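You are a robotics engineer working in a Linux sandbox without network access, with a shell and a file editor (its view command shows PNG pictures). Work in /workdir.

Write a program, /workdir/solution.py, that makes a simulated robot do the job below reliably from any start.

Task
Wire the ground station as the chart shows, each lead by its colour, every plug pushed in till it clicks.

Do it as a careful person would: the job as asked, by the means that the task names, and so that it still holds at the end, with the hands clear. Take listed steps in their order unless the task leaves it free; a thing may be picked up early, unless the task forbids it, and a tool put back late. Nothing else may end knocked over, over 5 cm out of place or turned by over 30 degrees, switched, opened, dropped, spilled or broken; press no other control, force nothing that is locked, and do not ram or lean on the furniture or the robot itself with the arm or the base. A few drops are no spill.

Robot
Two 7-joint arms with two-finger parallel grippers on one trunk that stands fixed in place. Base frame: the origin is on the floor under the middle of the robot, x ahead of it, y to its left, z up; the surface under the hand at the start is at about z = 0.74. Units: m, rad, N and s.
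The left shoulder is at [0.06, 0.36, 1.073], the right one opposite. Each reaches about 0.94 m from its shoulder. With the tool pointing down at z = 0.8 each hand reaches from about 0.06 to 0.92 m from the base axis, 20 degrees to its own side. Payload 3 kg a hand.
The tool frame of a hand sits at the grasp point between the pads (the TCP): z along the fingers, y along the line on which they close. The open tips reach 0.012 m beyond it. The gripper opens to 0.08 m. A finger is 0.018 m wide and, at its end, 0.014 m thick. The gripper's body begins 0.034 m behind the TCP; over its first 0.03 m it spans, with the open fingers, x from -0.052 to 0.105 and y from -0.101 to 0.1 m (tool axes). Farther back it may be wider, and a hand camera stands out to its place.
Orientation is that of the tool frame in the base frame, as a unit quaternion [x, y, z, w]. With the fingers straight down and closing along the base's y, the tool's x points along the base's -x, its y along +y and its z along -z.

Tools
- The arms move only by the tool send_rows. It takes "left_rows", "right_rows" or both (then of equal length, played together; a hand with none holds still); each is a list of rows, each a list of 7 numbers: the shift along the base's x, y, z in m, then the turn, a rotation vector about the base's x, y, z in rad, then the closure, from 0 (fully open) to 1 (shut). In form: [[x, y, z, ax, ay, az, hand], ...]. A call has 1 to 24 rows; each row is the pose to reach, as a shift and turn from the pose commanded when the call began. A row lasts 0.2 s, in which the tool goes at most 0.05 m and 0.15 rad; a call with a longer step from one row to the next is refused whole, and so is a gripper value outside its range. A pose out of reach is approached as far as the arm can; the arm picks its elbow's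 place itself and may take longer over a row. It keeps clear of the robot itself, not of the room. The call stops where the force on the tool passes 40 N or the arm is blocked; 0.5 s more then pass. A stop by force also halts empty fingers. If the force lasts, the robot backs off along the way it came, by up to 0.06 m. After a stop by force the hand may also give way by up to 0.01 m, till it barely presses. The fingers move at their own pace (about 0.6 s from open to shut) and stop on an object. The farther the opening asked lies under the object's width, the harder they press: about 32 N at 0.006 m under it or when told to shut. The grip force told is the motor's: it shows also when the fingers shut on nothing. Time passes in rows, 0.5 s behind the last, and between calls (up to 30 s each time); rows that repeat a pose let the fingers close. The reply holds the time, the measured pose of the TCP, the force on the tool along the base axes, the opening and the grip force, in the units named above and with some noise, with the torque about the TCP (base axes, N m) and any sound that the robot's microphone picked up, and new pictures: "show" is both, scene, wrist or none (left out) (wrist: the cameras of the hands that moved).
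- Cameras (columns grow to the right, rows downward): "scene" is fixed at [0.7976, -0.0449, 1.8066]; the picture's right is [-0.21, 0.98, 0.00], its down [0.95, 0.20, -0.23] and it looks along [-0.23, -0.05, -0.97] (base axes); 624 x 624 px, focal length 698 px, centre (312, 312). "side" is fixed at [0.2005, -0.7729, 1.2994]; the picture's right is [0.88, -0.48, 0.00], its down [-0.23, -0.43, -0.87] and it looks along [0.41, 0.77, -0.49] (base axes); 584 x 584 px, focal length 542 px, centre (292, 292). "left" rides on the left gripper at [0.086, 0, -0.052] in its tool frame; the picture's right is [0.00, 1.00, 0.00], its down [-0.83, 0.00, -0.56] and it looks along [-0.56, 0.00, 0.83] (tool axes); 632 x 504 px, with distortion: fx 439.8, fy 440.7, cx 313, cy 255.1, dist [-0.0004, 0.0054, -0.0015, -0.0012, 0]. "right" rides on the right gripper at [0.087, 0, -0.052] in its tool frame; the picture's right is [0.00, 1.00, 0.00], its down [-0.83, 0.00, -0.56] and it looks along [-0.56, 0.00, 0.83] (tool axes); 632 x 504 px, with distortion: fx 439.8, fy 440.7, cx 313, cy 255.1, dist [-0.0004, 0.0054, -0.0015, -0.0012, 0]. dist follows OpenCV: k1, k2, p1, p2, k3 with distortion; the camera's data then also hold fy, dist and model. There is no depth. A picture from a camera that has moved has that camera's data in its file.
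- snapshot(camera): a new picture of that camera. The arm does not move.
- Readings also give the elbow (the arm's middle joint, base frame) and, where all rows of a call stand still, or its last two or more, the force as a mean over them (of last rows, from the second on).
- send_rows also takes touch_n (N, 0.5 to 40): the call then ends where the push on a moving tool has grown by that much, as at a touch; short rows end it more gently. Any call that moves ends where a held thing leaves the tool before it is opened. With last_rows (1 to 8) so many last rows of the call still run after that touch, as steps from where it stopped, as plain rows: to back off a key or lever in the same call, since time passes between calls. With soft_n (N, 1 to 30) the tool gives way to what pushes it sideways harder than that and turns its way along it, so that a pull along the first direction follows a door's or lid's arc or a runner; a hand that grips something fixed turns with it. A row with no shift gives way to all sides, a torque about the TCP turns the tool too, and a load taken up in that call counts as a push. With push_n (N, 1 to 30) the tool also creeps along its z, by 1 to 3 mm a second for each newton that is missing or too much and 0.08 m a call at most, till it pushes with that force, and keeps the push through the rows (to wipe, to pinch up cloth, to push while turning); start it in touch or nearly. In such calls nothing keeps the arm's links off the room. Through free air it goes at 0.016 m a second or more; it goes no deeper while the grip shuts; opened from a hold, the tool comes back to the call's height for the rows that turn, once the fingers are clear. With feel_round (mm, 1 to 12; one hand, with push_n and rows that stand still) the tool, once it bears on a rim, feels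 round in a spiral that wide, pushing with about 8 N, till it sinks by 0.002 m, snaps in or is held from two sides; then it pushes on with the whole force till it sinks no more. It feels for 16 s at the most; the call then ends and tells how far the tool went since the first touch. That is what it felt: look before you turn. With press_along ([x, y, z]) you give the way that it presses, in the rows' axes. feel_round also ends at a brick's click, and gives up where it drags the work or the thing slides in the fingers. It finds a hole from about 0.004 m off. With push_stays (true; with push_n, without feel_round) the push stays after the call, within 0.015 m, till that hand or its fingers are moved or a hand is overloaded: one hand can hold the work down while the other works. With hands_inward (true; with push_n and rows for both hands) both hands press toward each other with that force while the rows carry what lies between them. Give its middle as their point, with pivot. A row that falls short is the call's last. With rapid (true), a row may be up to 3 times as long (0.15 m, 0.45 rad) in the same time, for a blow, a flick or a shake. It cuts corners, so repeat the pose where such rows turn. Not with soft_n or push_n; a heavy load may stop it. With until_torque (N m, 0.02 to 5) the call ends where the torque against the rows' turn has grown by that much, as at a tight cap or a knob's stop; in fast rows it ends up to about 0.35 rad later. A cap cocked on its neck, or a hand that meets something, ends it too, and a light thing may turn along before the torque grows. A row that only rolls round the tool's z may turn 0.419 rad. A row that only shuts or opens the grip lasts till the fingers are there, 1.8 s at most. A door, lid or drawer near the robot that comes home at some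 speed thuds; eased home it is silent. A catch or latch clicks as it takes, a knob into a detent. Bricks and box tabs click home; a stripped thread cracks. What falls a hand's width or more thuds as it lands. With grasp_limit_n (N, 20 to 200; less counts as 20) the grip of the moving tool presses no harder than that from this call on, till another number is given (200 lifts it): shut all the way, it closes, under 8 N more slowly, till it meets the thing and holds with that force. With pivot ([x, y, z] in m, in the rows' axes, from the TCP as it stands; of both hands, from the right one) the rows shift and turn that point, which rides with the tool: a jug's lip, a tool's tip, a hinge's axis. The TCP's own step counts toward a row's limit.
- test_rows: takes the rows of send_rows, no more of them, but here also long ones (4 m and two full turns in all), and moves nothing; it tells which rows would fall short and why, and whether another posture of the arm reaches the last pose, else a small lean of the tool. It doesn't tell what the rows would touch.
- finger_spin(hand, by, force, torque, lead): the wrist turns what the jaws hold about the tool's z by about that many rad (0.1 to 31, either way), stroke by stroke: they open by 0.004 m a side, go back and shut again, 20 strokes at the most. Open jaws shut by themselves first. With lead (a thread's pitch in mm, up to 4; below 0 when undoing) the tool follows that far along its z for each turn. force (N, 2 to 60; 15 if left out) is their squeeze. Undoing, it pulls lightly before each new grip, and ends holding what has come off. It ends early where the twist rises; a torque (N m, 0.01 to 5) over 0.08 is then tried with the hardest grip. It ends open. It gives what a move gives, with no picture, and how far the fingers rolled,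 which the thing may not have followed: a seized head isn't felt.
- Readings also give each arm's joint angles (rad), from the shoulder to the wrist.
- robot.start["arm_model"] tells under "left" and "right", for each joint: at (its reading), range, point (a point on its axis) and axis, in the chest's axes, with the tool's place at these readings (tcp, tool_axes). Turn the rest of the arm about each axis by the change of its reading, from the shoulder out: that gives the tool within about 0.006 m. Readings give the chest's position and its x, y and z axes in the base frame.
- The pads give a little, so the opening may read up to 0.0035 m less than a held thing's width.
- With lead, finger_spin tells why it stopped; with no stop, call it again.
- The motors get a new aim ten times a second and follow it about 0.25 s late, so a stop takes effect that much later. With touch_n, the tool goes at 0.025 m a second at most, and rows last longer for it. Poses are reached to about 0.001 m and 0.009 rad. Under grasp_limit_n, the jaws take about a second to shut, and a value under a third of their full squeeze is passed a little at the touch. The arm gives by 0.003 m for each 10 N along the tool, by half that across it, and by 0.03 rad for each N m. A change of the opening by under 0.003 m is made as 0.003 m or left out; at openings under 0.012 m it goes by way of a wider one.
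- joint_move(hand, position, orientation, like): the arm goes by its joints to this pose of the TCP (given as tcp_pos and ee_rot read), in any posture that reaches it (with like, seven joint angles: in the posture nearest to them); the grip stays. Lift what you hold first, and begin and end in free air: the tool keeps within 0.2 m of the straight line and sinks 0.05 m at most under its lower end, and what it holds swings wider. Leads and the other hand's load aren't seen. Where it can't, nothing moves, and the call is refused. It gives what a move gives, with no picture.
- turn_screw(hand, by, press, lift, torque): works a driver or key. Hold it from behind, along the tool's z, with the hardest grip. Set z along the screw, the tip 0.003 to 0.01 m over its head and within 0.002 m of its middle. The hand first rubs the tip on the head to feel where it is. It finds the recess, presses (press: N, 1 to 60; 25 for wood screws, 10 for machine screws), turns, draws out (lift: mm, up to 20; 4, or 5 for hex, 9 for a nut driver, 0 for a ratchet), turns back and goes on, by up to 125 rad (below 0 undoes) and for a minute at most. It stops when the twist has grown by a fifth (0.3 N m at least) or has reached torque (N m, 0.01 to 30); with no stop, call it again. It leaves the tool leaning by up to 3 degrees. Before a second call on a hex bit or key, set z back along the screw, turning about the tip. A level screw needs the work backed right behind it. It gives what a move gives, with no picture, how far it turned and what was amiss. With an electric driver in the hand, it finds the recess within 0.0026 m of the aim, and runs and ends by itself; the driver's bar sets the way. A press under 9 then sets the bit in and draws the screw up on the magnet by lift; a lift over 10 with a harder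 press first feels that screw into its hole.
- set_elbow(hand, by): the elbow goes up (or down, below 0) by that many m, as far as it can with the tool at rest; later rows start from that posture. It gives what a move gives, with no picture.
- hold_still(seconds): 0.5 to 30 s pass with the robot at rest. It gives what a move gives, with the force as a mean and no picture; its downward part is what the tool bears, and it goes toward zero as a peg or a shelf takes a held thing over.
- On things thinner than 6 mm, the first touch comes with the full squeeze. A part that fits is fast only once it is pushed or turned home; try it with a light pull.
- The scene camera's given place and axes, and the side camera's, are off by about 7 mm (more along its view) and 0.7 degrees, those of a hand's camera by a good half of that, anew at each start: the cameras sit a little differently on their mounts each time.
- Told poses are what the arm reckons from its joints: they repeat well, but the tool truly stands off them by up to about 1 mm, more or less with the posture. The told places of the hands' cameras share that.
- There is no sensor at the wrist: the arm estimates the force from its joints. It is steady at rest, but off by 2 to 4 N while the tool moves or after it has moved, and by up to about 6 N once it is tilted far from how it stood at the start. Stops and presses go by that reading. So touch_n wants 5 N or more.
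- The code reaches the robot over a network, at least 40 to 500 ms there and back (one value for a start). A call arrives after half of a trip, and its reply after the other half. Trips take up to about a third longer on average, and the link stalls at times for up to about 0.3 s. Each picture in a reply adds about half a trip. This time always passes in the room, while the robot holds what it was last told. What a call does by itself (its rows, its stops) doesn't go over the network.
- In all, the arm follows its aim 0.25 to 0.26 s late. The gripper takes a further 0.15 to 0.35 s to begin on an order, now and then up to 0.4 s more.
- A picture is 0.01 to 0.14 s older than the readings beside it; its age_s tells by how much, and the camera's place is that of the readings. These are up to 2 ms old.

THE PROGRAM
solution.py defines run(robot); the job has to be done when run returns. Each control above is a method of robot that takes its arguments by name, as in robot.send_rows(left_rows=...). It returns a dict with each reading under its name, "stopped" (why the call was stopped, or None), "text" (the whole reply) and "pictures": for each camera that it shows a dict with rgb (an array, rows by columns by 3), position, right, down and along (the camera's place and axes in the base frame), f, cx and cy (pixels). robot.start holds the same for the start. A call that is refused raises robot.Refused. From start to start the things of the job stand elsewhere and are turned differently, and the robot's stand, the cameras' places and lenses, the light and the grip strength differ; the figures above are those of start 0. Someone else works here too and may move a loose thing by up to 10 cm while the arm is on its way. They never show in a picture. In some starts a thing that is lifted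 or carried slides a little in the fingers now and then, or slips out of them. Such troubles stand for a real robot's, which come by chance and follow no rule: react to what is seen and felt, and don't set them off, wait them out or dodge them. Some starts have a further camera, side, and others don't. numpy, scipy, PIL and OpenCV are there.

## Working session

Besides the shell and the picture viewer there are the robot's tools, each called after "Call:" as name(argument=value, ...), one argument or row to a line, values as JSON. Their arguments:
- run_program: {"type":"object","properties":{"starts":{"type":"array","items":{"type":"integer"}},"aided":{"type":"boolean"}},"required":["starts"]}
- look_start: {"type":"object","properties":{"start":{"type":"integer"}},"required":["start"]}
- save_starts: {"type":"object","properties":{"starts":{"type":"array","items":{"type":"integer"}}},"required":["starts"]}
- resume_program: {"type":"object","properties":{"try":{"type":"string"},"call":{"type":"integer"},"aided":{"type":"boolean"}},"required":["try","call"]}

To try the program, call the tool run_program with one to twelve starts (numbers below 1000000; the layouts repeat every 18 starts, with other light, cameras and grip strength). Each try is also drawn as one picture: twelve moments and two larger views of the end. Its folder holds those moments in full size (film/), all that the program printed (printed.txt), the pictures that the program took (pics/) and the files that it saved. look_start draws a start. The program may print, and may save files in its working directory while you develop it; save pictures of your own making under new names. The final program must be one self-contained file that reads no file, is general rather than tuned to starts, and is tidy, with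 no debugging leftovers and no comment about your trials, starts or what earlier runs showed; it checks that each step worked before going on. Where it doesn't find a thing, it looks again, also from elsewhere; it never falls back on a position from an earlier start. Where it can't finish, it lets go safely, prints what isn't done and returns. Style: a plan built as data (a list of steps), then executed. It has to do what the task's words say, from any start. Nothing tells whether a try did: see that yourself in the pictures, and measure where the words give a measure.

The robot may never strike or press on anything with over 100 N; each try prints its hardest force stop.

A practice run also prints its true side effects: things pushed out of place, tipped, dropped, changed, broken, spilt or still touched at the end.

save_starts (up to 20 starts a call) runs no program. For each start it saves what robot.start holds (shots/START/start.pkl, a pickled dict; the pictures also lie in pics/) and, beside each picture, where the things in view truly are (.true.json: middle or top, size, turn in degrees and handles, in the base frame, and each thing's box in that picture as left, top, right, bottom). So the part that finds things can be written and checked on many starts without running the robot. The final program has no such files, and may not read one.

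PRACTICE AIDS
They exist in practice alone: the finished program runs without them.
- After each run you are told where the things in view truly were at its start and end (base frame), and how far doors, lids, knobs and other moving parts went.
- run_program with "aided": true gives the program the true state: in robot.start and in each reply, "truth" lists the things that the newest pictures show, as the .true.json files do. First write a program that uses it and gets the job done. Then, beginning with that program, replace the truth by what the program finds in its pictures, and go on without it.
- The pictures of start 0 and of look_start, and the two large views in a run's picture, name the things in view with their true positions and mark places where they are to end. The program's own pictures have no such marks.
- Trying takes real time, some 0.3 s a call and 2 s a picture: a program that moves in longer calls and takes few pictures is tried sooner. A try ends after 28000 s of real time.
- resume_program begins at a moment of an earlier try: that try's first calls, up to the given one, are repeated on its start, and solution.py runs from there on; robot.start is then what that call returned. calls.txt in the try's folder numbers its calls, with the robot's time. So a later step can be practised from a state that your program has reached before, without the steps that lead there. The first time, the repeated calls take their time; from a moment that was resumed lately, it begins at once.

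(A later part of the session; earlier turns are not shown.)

```bash
cd /workdir && ls && wc -l src/* && cat build.sh && cat src/a_base.py src/b_view.py
```

```text
build.sh
cal.pkl
core.py
exb.py
explore_base.py
geo.pkl
geo.py
geo2.py
m2.py
m3.py
m4.py
mont.py
pics
runs
shots
solution.py
src
start0
t1.py
t2.py
t3.py
t4.py
tl.py
v
vz.py
  101 src/a_base.py
  100 src/b_view.py
  160 src/c_station.py
   67 src/d_chart.py
   70 src/dev.py
  203 src/e_leads.py
   16 src/exp_survey.py
   85 src/g_grips.py
   97 src/m_arms.py
  319 src/p_job.py
   13 src/z_main.py
 1231 total
#!/bin/bash
# usage: build.sh [dev|final] [main file]
cd /workdir
cat src/[a-y]_*.py ${2:-src/z_main.py} > core.py
if [ "$1" = final ]; then cp core.py solution.py; else cat core.py src/dev.py > solution.py; fi
python3 -c "import ast;ast.parse(open('/workdir/solution.py').read())"
"""Wire the ground station as its chart shows.

The hand cameras are calibrated on the fingers and the sockets, the chart is
read, and a list of steps is made from it. Each plug is then found, pulled clear
if it is hemmed in, taken from above, measured in the fingers and pushed home.

Units are m, rad, N and s. A hand pose is (x, y, z, yaw, pitch): at yaw and
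pitch 0 the fingers point down, and a pitch above 0 swings them forward.
Station coordinates run into the units (u), to the left (v) and up from the
table (w), from the middle of the row of sockets.
"""
import itertools
from collections import namedtuple
from dataclasses import dataclass

import cv2
import numpy as np
from scipy.optimize import least_squares
from scipy.spatial.transform import Rotation

HANDS = ("left", "right")
SIDE = {"left": 1.0, "right": -1.0}
TABLE_Z = 0.74
OPEN = 0.08
UP = np.array([0.0, 0.0, 1.0])
deg = np.radians

# The station: each unit with its colour, its ends in v and its sockets, from left to right.
Unit = namedtuple("Unit", "name colour left right sockets")
Socket = namedtuple("Socket", "name v kind")
UNITS = (
    Unit("RECEIVER", "blue", 0.2915, 0.1780, (("DC IN", 0.2625, "barrel"), ("OUT", 0.2105, "jack"))),
    Unit("RECORDER", "dark", 0.1655, 0.0075,
         (("IN", 0.1385, "jack"), ("DC IN", 0.0865, "barrel"), ("OUT", 0.0345, "jack"))),
    Unit("POWER", "orange", -0.0040, -0.1665,
         (("12 V", -0.0335, "barrel"), ("5 V", -0.0855, "barrel"), ("9 V", -0.1375, "barrel"))),
    Unit("MONITOR", "dark", -0.1795, -0.2935, (("IN", -0.2105, "jack"), ("DC IN", -0.2625, "barrel"))),
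)
SOCKETS = tuple(Socket(f"{unit.name} {name}", v, kind) for unit in UNITS for name, v, kind in unit.sockets)
SOCKET_HEIGHT = 0.042
UNIT_HEIGHT, UNIT_DEPTH = 0.078, 0.080
BOARD_HEIGHT = 0.020
# The part of the table where leads may lie, as (lowest, highest) corners in u and v.
TABLE = np.array([[-0.340, -0.590], [0.120, 0.590]])
# What stands in a hand's way, as (lowest, highest) corners: the board, the units, the aerials and the screen.
STATION_BOXES = np.array([[[-0.002, -0.323, 0.0], [0.120, 0.323, BOARD_HEIGHT]],
                          [[0.0, -0.294, 0.0], [UNIT_DEPTH, 0.292, UNIT_HEIGHT]],
                          [[0.044, 0.188, 0.0], [0.078, 0.282, 0.152]],
                          [[0.052, -0.294, 0.0], [0.085, -0.179, 0.155]]])

# The leads' colours, each with its hue and the span around it in degrees; white is told by its brightness.
HUES = {"red": (358, 14), "yellow": (48, 11), "green": (132, 40), "blue": (226, 26)}
COLOURS = (*HUES, "white")
# A plug, from the middle of its square body: pin ahead, boot and cable behind.
PLUG_HALF_LENGTH, PLUG_HALF_WIDTH, BOOT_END = 0.013, 0.006, -0.025
PIN_LENGTH = {"barrel": 0.010, "jack": 0.014}
CABLE_RADIUS = 0.0019


class Trouble(Exception):
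    """Something that a step needs can't be found or done."""


def heading(yaw):
    return np.array([np.cos(yaw), np.sin(yaw), 0.0])


def wrap(angle):
    return (angle + np.pi) % (2 * np.pi) - np.pi


def tool_axes(yaw, pitch):
    """The tool frame's axes, as columns in the base frame."""
    return Rotation.from_euler("ZY", [yaw, np.pi - pitch]).as_matrix()


def grid(*axes):
    """All points with these coordinates, as rows."""
    return np.stack(np.meshgrid(*axes, indexing="ij"), -1).reshape(-1, len(axes))


@dataclass
class Frame:
    """A level frame: its origin in the base frame and its turn about the vertical."""
    origin: np.ndarray
    yaw: float

    @property
    def axes(self):
        c, s = np.cos(self.yaw), np.sin(self.yaw)
        return np.array([[c, -s, 0.0], [s, c, 0.0], [0.0, 0.0, 1.0]])

    def to_base(self, points):
        return np.asarray(points) @ self.axes.T + self.origin

    def to_local(self, points):
        return (np.asarray(points) - self.origin) @ self.axes

    def pose(self, u, v, w, yaw=0.0, pitch=0.0):
        return np.array([*self.to_base([u, v, w]), self.yaw + yaw, pitch])


# ---------------------------------------------------------------- pictures

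class View:
    """A hand camera's picture. `mount` is the camera's error: a turn and a shift in its own axes."""

    def __init__(self, reply, hand, mount):
        picture = reply["pictures"][hand]
        self.hand = hand
        self.rgb = np.asarray(picture["rgb"])[..., :3]
        self.focal = np.array([picture["f"], picture.get("fy", picture["f"])])
        self.centre = np.array([picture["cx"], picture["cy"]]) - 0.5
        self.dist = np.asarray(picture.get("dist", np.zeros(5)), float)
        told = np.column_stack([picture[name] for name in ("right", "down", "along")])
        self.told_axes = Rotation.from_matrix(told).as_matrix()
        self.told_position = np.asarray(picture["position"], float)
        self.tcp = np.asarray(reply[f"{hand}_tcp_pos"], float)
        self.tool = Rotation.from_quat(reply[f"{hand}_ee_rot"]).as_matrix()
        self.opening = reply[f"{hand}_width"]
        self.set_mount(mount)

    def set_mount(self, mount):
        self.axes = self.told_axes @ Rotation.from_rotvec(mount[:3]).as_matrix()
        self.position = self.told_position + self.told_axes @ mount[3:]

    def from_tool(self, points):
        return np.asarray(points) @ self.tool.T + self.tcp

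    def project(self, points):
        local = (np.asarray(points) - self.position) @ self.axes
        x, y = np.moveaxis(np.clip(local[..., :2] / np.maximum(local[..., 2:], 1e-3), -3, 3), -1, 0)
        k1, k2, p1, p2, k3 = self.dist
        r2 = np.minimum(x * x + y * y, 1.5)
        gain = 1 + r2 * (k1 + r2 * (k2 + r2 * k3))
        return np.stack([x * gain + 2 * p1 * x * y + p2 * (r2 + 2 * x * x),
                         y * gain + 2 * p2 * x * y + p1 * (r2 + 2 * y * y)], -1) * self.focal + self.centre

    def rays(self, pixels):
        flat = (np.asarray(pixels) - self.centre) / self.focal
        return np.concatenate([flat, np.ones_like(flat[..., :1])], -1) @ self.axes.T

    def on_level(self, pixels, z):
        """Where the rays through these pixels come down to the height z."""
        rays = self.rays(pixels)
        return self.position + rays * (z - self.position[2]) / np.minimum(rays[..., 2:], -0.02)

    def sample(self, image, points, outside=0):
        return read(image, self.project(points), outside)

    def cover(self, solids, margin=0):
        """The pixels that these convex solids, given by their corners, would take up."""
        mask = np.zeros(self.rgb.shape[:2], np.uint8)
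        for corners in solids:
            cv2.fillConvexPoly(mask, cv2.convexHull(np.round(self.project(corners)).astype(np.int32)), 1)
        return cv2.dilate(mask, np.ones((2 * margin + 1,) * 2, np.uint8)) > 0

    def fingers(self, margin=4):
        """The pixels that the fingers hide."""
        half = self.opening / 2
        solids = []
        for side in (1, -1):
            tip = grid([-0.009, 0.009], side * (half + np.array([0.0, 0.0135])), [-0.0065, 0.011])
            neck = grid([-0.0095, 0.0095], side * (half + np.array([0.0075, 0.018])), [-0.005])
            root = grid([-0.011, 0.012], side * (half + np.array([0.020, 0.037])), [-0.026])
            solids += [self.from_tool(tip), self.from_tool(np.vstack([neck, root]))]
        return self.cover(solids, margin)

    def balanced(self):
        """The picture, smoothed and with its greys made neutral, in the range 0 to 1."""
        image = cv2.GaussianBlur(self.rgb.astype(np.float32) / 255, (0, 0), 0.7)
        pixels = image[::4, ::4].reshape(-1, 3)
        pale = pixels[np.ptp(pixels, axis=1) < 0.35 * pixels.max(axis=1)]
        grey = np.median(pale / (pale.mean(axis=1, keepdims=True) + 1e-6), axis=0) if len(pale) else 1.0
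        return (image / grey).astype(np.float32)


def read(image, pixels, outside=0):
    """The image's values at these pixel positions, interpolated."""
    pixels = np.asarray(pixels, np.float32)
    count = pixels.size // 2
    padded = np.resize(pixels, (-(-count // 512), 512, 2))
    values = cv2.remap(np.asarray(image, np.float32), padded, None, cv2.INTER_LINEAR,
                       borderMode=cv2.BORDER_CONSTANT, borderValue=(outside,) * 4)
    return values.reshape(-1, *image.shape[2:])[:count].reshape(pixels.shape[:-1] + image.shape[2:])


def hue_mask(hsv, hue, span, saturation):
    return (np.abs((hsv[..., 0] - hue + 180) % 360 - 180) < span) & (hsv[..., 1] > saturation)


def paint_masks(view):
    """The pixels that have the colours of the blue and the orange unit."""
    hsv = cv2.cvtColor(view.balanced(), cv2.COLOR_RGB2HSV)
    return {"blue": hue_mask(hsv, 220, 22, 0.35), "orange": hue_mask(hsv, 22, 11, 0.55)}


def peak_offset(before, at, after):
    """Where the parabola through three evenly spaced values peaks, from the middle one."""
    return 0.5 * (before - after) / np.minimum(before - 2 * at + after, -1e-9)
```

```bash
cd /workdir && cat src/e_leads.py
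```

```text
# ---------------------------------------------------------------- leads

class Sight:
    """A view, with the pixels that each lead takes up and those where no loose lead could be seen."""

    def __init__(self, view, station):
        self.view = view
        image = view.balanced()
        hsv = cv2.cvtColor(image, cv2.COLOR_RGB2HSV)
        pixels = np.stack(np.meshgrid(*map(np.arange, image.shape[1::-1])), -1)
        spots = station.to_local(view.on_level(pixels, station.origin[2]))[..., :2]
        self.hidden = (view.fingers(margin=2) | ((spots < TABLE[0]) | (spots > TABLE[1])).any(axis=2)
                       | view.cover([station.to_base(grid(*box.T)) for box in STATION_BOXES], margin=1))
        self.masks = {colour: half_level(np.ptp(image, axis=2) * hue_mask(hsv, hue, span, 0.3), 0.07, 0.5)
                      for colour, (hue, span) in HUES.items()}
        level, pale = image.min(axis=2), hsv[..., 1] < 0.22
        table = backdrop(level, pale & ~self.hidden & ~view.fingers(margin=10))
        self.masks["white"] = half_level((level / table - 1) * pale, 0.18, 0.3)
        self.leads = np.any(list(self.masks.values()), axis=0) & ~self.hidden

    def evidence(self, colour):
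        """Per pixel: 1 where this lead shows, -1 where the bare table does, else 0."""
        return np.where(self.hidden, 0, np.where(self.masks[colour], 1, self.leads - 1.0)).astype(np.float32)


def backdrop(level, usable):
    """The usual level around each pixel, from the usable pixels alone."""
    small, weight = level[::4, ::4], usable[::4, ::4].astype(np.float32) + 1e-4
    filling = cv2.GaussianBlur(small * weight, (0, 0), 10) / cv2.GaussianBlur(weight, (0, 0), 10)
    median = cv2.medianBlur(np.clip(255 * np.where(weight > 0.5, small, filling), 1, 255).astype(np.uint8), 41)
    return cv2.resize(median.astype(np.float32) / 255, level.shape[::-1])


def half_level(strength, least, share):
    """The pixels of a blurred patch that reach about half of its strength."""
    strength = strength.astype(np.float32)
    return (strength > least) & (strength > share * cv2.dilate(strength, np.ones((7, 7), np.uint8)))


def place(plug, points):
    """Base coordinates of points on a plug, whose pose is (x, y, z, yaw, pitch) with the pin up for pitch > 0."""
    return np.asarray(points) @ Rotation.from_euler("ZY", [plug[3], -plug[4]]).as_matrix().T + plug[:3]


def plug_parts():
    """The body, the boot and the cable's first stretch, each as the points that span it."""
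    rounding, turns = 0.0025, np.arange(16) * np.pi / 8
    ball = np.array([[np.sin(a), np.cos(a) * np.cos(b), np.cos(a) * np.sin(b)]
                     for a in np.linspace(-np.pi / 2, np.pi / 2, 9) for b in turns])
    core = np.array([PLUG_HALF_LENGTH, PLUG_HALF_WIDTH, PLUG_HALF_WIDTH]) - rounding
    body = rounding * ball + core * np.where(ball < 0, -1, 1)

    def ring(x, radius):
        return np.column_stack([np.full(16, x), radius * np.cos(turns), radius * np.sin(turns)])

    return (body, np.vstack([ring(-PLUG_HALF_LENGTH, 0.0045), ring(BOOT_END, 0.0028)]),
            np.vstack([ring(BOOT_END, CABLE_RADIUS), ring(BOOT_END - 0.012, CABLE_RADIUS)]))


PLUG_PARTS = plug_parts()


def plug_outline(view, plug):
    """The points of body and boot that make the plug's outline in a view."""
    solids = [place(plug, part) for part in PLUG_PARTS]
    outline = []
    for index, count in enumerate((90, 60)):
        pixels = view.project(solids[index]).astype(np.float32)
        loop = cv2.convexHull(pixels, returnPoints=False)[:, 0]
        loop = np.append(loop, loop[0])
        run = np.append(0, np.cumsum(np.linalg.norm(np.diff(pixels[loop], axis=0), axis=1)))
        points = np.column_stack([np.interp(np.linspace(0, run[-1], count), run, coordinate)
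                                  for coordinate in PLUG_PARTS[index][loop].T])
        inner = view.sample(view.cover(solids[:index] + solids[index + 1:]), place(plug, points))
        outline.append(points[inner < 0.5])
    return np.vstack(outline)


def fit_plug(sight, colour, guess, spread):
    """The plug's pose near a guess, and the share of its outline that the picture bears out."""
    view, own = sight.view, sight.masks[colour].astype(np.uint8)
    depth = cv2.distanceTransform(own, cv2.DIST_L2, 5) - cv2.distanceTransform(1 - own, cv2.DIST_L2, 5) + 0.5 - own
    depth = cv2.GaussianBlur(depth.astype(np.float32), (0, 0), 0.8)
    doubtful = cv2.dilate((sight.leads & (own == 0)).astype(np.uint8), np.ones((5, 5), np.uint8))
    millimetre = 0.001 * view.focal[0] / np.linalg.norm(guess[:3] - view.position)
    # The sixth unknown is the width that blur adds to the outline.
    steps = np.diag(np.append(np.array([0.0003, 0.0003, 0.0003, 0.02, 0.02]) / spread, 1.0))
    change = np.zeros(6)

    def misses(change):
        return view.sample(depth, place(guess + spread * change[:5], points), outside=-20) - 0.3 * change[5]

    def residuals(change):
        miss = misses(change) / (0.5 + tolerance * millimetre)
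        return np.append(0.8 * np.sign(miss) * np.sqrt(np.log1p(miss ** 2)), change)

    def slopes(change):
        return np.column_stack([(residuals(change + step) - residuals(change - step)) / (2 * step.max())
                                for step in steps])

    for tolerance in (1.5, 0.6, 0.2):
        plug = guess + spread * change[:5]
        outline = plug_outline(view, plug)
        points = outline[view.sample(doubtful, place(plug, outline), outside=1) == 0]
        if len(points) < 20:
            return plug, 0.0
        change = least_squares(residuals, change, slopes, max_nfev=10).x
    close = np.abs(misses(change)) < 0.8 + 0.3 * millimetre
    return guess + spread * change[:5], close.sum() / (0.5 * (len(points) + len(outline)))


LYING = np.array([0.01, 0.01, 0.001, 0.3, 0.04])
# Points on a plug and around it, with what it counts for that they show its colour.
PLUG_PATTERN = ((grid(np.linspace(-0.010, 0.010, 6), [-0.0045, -0.003, 0.003, 0.0045], [0.0]), 1.0),
                (grid(np.linspace(-0.042, -0.016, 10), [0.0], [-0.001]), 0.5),
                (grid(np.linspace(-0.012, 0.012, 6), [-0.0125, 0.0125], [0.0]), -0.4),
                (grid(np.linspace(-0.040, -0.022, 5), [-0.008, 0.008], [0.0]), -0.3),
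                (grid(np.linspace(0.021, 0.033, 4), [-0.005, -0.002, 0.002, 0.005], [0.0]), -0.4))


def find_plugs(sight, colour, station):
    """The loose plugs of a colour in a sight, each with a measure of how sure it is."""
    view, evidence = sight.view, sight.evidence(colour)
    own = np.maximum(evidence, 0)
    spots = grid(*[np.arange(*ends, 0.002) for ends in TABLE.T], [PLUG_HALF_WIDTH])
    spots = station.to_base(spots[(spots[:, 0] < 0) | (np.abs(spots[:, 1]) > STATION_BOXES[0, 1, 1])])
    spots = spots[view.sample(evidence, spots, outside=-1) > -0.5]
    if len(spots):
        spots = spots[view.sample(own, spots[:, None] + grid(*[[-0.004, 0, 0.004]] * 2, [0])).mean(axis=1) > 0.4]
    if not len(spots):
        return []
    yaws = deg(np.arange(-180, 180, 10))
    scores = np.zeros((len(spots), len(yaws)))
    for points, weight in PLUG_PATTERN:
        turned = np.array([place(np.array([0, 0, 0, yaw, 0]), points) for yaw in yaws])
        scores += weight * view.sample(evidence if weight > 0 else 2 * own, spots[:, None, None] + turned).mean(axis=2)
    found = []
    while scores.max() > 0.6 and len(found) < 5:
        spot, yaw = np.unravel_index(scores.argmax(), scores.shape)
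        plug, seen = fit_plug(sight, colour, np.array([*spots[spot], yaws[yaw], 0.0]), LYING)
        found.append((plug, seen * scores.max() / 1.5))
        for along in (0.004, -0.006, -0.016):
            scores[np.linalg.norm(spots - place(plug, [along, 0, 0]), axis=1) < 0.009] = -1
        scores[np.linalg.norm(spots - spots[spot], axis=1) < 0.006] = -1
    return distinct([(plug, sure) for plug, sure in found if sure > 0.3])


def distinct(found):
    """The surest of each group of findings that lie in one place, the surest first."""
    kept = []
    for plug, sure in sorted(found, key=lambda finding: -finding[1]):
        if all(np.linalg.norm(plug[:2] - other[:2]) > 0.011 for other, _ in kept):
            kept.append((plug, sure))
    return kept


class Scene:
    """What several sights show of the leads. Where they differ, the first is believed."""

    def __init__(self, sights, station):
        self.sights, self.station = sights, station

    def plugs(self, colour):
        return distinct([finding for sight in self.sights for finding in find_plugs(sight, colour, self.station)])

    def tail(self, colour, plug):
        """The cable behind a plug, for as far as it can be followed, as poses that face the plug."""
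        images = [(sight.view, sight.evidence(colour), sight.hidden) for sight in self.sights[::-1]]
        stride, bends = 0.008, grid(np.linspace(-0.3, 0.3, 9), np.linspace(-0.16, 0.16, 9))
        poses = [np.array([*place(plug, [BOOT_END, 0, 0])[:2], self.station.origin[2] + 0.003, plug[3], 0.0])]
        while len(poses) < 20:
            yaws = poses[-1][3] + bends[:, :1] + bends[:, 1:] * np.arange(8)
            ways = np.stack([np.cos(yaws), np.sin(yaws), 0 * yaws], -1)
            line = poses[-1][:3] - stride / 2 * np.cumsum(ways, axis=1)
            points = line + np.array([-0.0012, 0, 0.0012])[:, None, None, None] * np.cross(UP, ways)
            support = np.zeros(points.shape[:-1])
            for view, evidence, hidden in images:
                support = np.where(view.sample(hidden, points, outside=1) > 0, support, view.sample(evidence, points))
            score = support.mean(axis=0) @ np.linspace(1.5, 0.5, 8) / 8 - np.abs(bends) @ [0.3, 0.6]
            best = score.argmax()
            if score[best] < -0.15:
                break
            poses.append(np.array([*line[best, 1], yaws[best, 2], 0.0]))
        return poses[1:]

    def clutter(self, colour, plug, tail):
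        """A test that tells of points whether every sight has a lead there, other than this plug and its tail."""
        stretch = grid([-0.006, 0.010], [-0.003, 0.003], [-0.002, 0.005])
        own = [place(plug, 1.1 * part) for part in PLUG_PARTS] + [place(pose, stretch) for pose in tail]
        images = []
        for sight in self.sights:
            others = sight.leads & ~(sight.view.cover(own, margin=3) & sight.masks[colour])
            others = cv2.morphologyEx(others.astype(np.uint8), cv2.MORPH_OPEN, np.ones((2, 2), np.uint8))
            images.append((sight.view, np.where(sight.hidden, 0.5, cv2.dilate(others, np.ones((3, 3), np.uint8)))
                           .astype(np.float32)))

        def taken(points):
            seen = np.array([view.sample(image, points, outside=0.5) for view, image in images])
            return (seen.min(axis=0) > 0.45) & (seen.max(axis=0) > 0.55)

        return taken
```

```bash
cd /workdir && cat src/g_grips.py src/m_arms.py
```

```text
# ---------------------------------------------------------------- reach, room and grips

def box_skin(low, high, spacing=0.006):
    """Points all over a box's surface."""
    points = grid(*[np.linspace(a, b, int(np.ceil((b - a) / spacing)) + 1) for a, b in zip(low, high)])
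    return points[(np.isclose(points, low) | np.isclose(points, high)).any(axis=1)]


# The hand in its tool frame: the nearly shut fingers and their roots, the body, the flange and the camera.
HAND_SKIN = np.vstack([box_skin([-0.009, -0.030, -0.008], [0.009, 0.030, 0.012]),
                       box_skin([-0.011, -0.046, -0.036], [0.011, 0.046, -0.016]),
                       box_skin([-0.022, -0.101, -0.050], [0.022, 0.101, -0.035]),
                       box_skin([-0.032, -0.104, -0.100], [0.032, 0.104, -0.050]),
                       box_skin([-0.052, -0.045, -0.130], [0.045, 0.045, -0.056], 0.009),
                       box_skin([0.062, -0.022, -0.085], [0.106, 0.022, -0.034])])
FINGER_TIP = 0.012
GRIP_OPENING = 0.024
SHOULDERS = {hand: np.array([0.06, 0.36 * SIDE[hand], 1.073]) for hand in HANDS}
LONGEST_STRETCH = 0.70

# `offset` is how far behind the middle of the plug's body the lead is held. A direct grip can go on to the socket.
Grip = namedtuple("Grip", "cost hand pose opening offset direct")


def stretch(hand, pose):
    """How far the wrist has to be from the shoulder for a pose; infinite if the hand can't be turned so."""
    wrist = pose[:3] - 0.207 * tool_axes(*pose[3:])[:, 2] - SHOULDERS[hand]
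    twist = SIDE[hand] * (pose[3] - np.arctan2(wrist[1], wrist[0]))
    if not deg(-195) < twist < deg(105) or SIDE[hand] * pose[1] < -0.22:
        return np.inf
    return np.hypot(np.hypot(*wrist[:2]) - 0.088, wrist[2])


def strain(hand, pose):
    """A cost for the stretch that a pose takes; infinite if it is out of reach."""
    length = stretch(hand, pose)
    return np.inf if length > LONGEST_STRETCH else 3 * max(length - 0.6, 0) + max(0.1 - SIDE[hand] * pose[1], 0)


def clearance(station, boxes, pose):
    """The gap between the hand and the nearest of these boxes."""
    points = station.to_local(HAND_SKIN @ tool_axes(*pose[3:]).T + pose[:3])
    points = points[points[:, 0] > boxes[:, 0, 0].min() - 0.01, None]
    return np.maximum(boxes[:, 0] - points, points - boxes[:, 1]).max(axis=2).min(initial=0.01)


def obstacles(filled):
    """The station's boxes, with those of the plugs that stand in these sockets."""
    return np.array([*STATION_BOXES, *[[[BOOT_END - PLUG_HALF_LENGTH - 0.004, socket.v - 0.007, 0.0],
                                        [0.0, socket.v + 0.007, SOCKET_HEIGHT + PLUG_HALF_WIDTH]] for socket in filled]])


def seat(station, socket, depth=0.0):
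    """A plug's pose on a socket's axis: home, or this far short of that."""
    return station.pose(-PLUG_HALF_LENGTH - depth, socket.v, SOCKET_HEIGHT)


def grip_poses(station, plug, tail):
    """Ways to take a lead by a plug or its tail, as (cost, offset, hand pose, opening, whether it faces the pin)."""
    places = [(cost, offset, np.array([*place(plug, [-offset, 0, 0]), plug[3], 0.0]), ((0.0025, 0.0), (0.0055, 0.3)))
              for offset, cost in ((0.002, 0.0), (0.007, 0.2), (0.011, 0.6))]
    places += [(2.6 + 0.08 * index, 0.033 + 0.008 * index, tail[index], ((0.0006, 0.0),))
               for index in range(1, len(tail) - 1)]
    for cost, offset, spot, heights in places:
        for (tip, tip_cost), (skew, opening), pitch, flip in itertools.product(
                heights, ((0, GRIP_OPENING), (18, 0.029), (-18, 0.029)), (3, 11), (0, np.pi)):
            z = station.origin[2] + tip + FINGER_TIP * np.cos(deg(pitch)) + 0.009 * np.sin(deg(pitch))
            pose = np.array([*spot[:2], z, wrap(spot[3] + deg(skew) + flip), deg(pitch)])
            on_plug = offset < PLUG_HALF_LENGTH
            yield (cost + tip_cost + 0.04 * abs(skew) + 0.04 * (pitch - 3), offset, pose,
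                   opening if on_plug else opening - 0.008, on_plug and not flip)


def crowding(taken, station, pose, opening):
    """A cost for other cables that would lie between the fingers, or under them."""
    floor, half = station.origin[2], opening / 2
    tip = pose[2] - FINGER_TIP - floor
    frame = Frame(np.array([*pose[:2], floor]), pose[3])
    along, heights = np.linspace(-0.011, 0.011, 8), np.append(tip + 0.003, np.arange(0.012, 0.044, 0.004))
    between = grid(along, np.linspace(-half - 0.001, half + 0.001, 10), heights).reshape(80, -1, 3)
    under = grid(along, np.outer([-1, 1], half + np.linspace(0.002, 0.015, 5)).ravel(), [max(tip + 0.002, 0.0028)])
    return (30 * taken(frame.to_base(between)).any(axis=1).mean()
            + (40 if tip < 0.004 else 6) * taken(frame.to_base(under)).mean())

# ---------------------------------------------------------------- arms

class Arms:
    """Moves the two hands along paths of poses and keeps the newest readings."""

    ROW_TIME, ROW_TURN, CALL_ROWS = 0.2, 0.125, 24

    def __init__(self, robot):
        self.robot = robot
        self.reply = robot.start
        self.mount = {hand: np.zeros(6) for hand in HANDS}
        self.closure = {hand: 1 - min(self.opening(hand), OPEN) / OPEN for hand in HANDS}
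        self.pose = {hand: np.zeros(5) for hand in HANDS}
        self.aim = {}
        self.sounds = []
        for hand in HANDS:
            self.adopt_reading(hand)

    def tcp(self, hand):
        return np.asarray(self.reply[f"{hand}_tcp_pos"], float)

    def axes(self, hand):
        return Rotation.from_quat(self.reply[f"{hand}_ee_rot"]).as_matrix()

    def force(self, hand):
        return np.asarray(self.reply.get(f"{hand}_mean force", self.reply[f"{hand}_force"]), float)

    def opening(self, hand):
        return self.reply[f"{hand}_width"]

    def view(self, hand):
        if hand not in self.reply.get("pictures", {}):
            self.reply = {**self.reply, "pictures": self.robot.snapshot(camera=hand)["pictures"]}
        return View(self.reply, hand, self.mount[hand])

    def adopt_reading(self, hand):
        """Take the measured pose for the commanded one, as after a stop."""
        axes = self.axes(hand)
        yaw = np.arctan2(-axes[0, 1], axes[1, 1])
        yaw = self.pose[hand][3] + wrap(yaw - self.pose[hand][3])
        pitch = np.arctan2(axes[:, 2] @ heading(yaw), -axes[2, 2])
        self.pose[hand] = np.array([*self.tcp(hand), yaw, pitch])
        self.aim[hand] = (self.tcp(hand), axes)

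    def send(self, poses, **options):
        """Play one call of poses for each hand named; tell why it was stopped, if it was."""
        for hand, path in poses.items():
            position, axes = self.aim[hand]
            options[f"{hand}_rows"] = [
                [*map(float, pose[:3] - position),
                 *map(float, Rotation.from_matrix(tool_axes(*pose[3:]) @ axes.T).as_rotvec()),
                 float(self.closure[hand])] for pose in path]
        self.reply = self.robot.send_rows(**options)
        if self.reply.get("heard"):
            self.sounds.append(str(self.reply["heard"]))
        for hand, path in poses.items():
            if self.reply["stopped"] or "push_n" in options:
                self.adopt_reading(hand)
            else:
                self.pose[hand] = path[-1].copy()
                self.aim[hand] = (path[-1][:3].copy(), tool_axes(*path[-1][3:]))
        return self.reply["stopped"]

    def spread(self, hand, waypoints, speed):
        """The poses, one a row, that lead a hand through the waypoints."""
        poses, last = [], self.pose[hand]
        for goal in waypoints:
            change = goal - last
            count = int(np.ceil(max(np.linalg.norm(change[:3]) / (speed * self.ROW_TIME),
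                                    np.linalg.norm(change[3:]) / self.ROW_TURN, 1e-6)))
            poses += [last + change * (i + 1) / count for i in range(count)]
            last = goal
        return poses

    def move(self, paths, speed=0.2, look=False, rest=1, **options):
        """Lead each hand named through its waypoints; tell why that was stopped, if it was."""
        poses = {hand: self.spread(hand, waypoints, speed) for hand, waypoints in paths.items()}
        count = max(map(len, poses.values())) + rest
        poses = {hand: path + [path[-1]] * (count - len(path)) for hand, path in poses.items()}
        for first in range(0, count, self.CALL_ROWS):
            show = {"show": "wrist"} if look and first + self.CALL_ROWS >= count else {}
            stopped = self.send({hand: path[first:first + self.CALL_ROWS] for hand, path in poses.items()},
                                **show, **options)
            if stopped:
                return stopped
        return None

    def set_opening(self, hand, opening):
        """Set the opening that the fingers go to during the next move."""
        self.closure[hand] = 1 - opening / OPEN

    def grip(self, hand, opening, look=False):
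        """Bring the fingers to an opening, with the hand at rest."""
        self.set_opening(hand, opening)
        return self.move({hand: [self.pose[hand]]}, look=look, rest=2)
```

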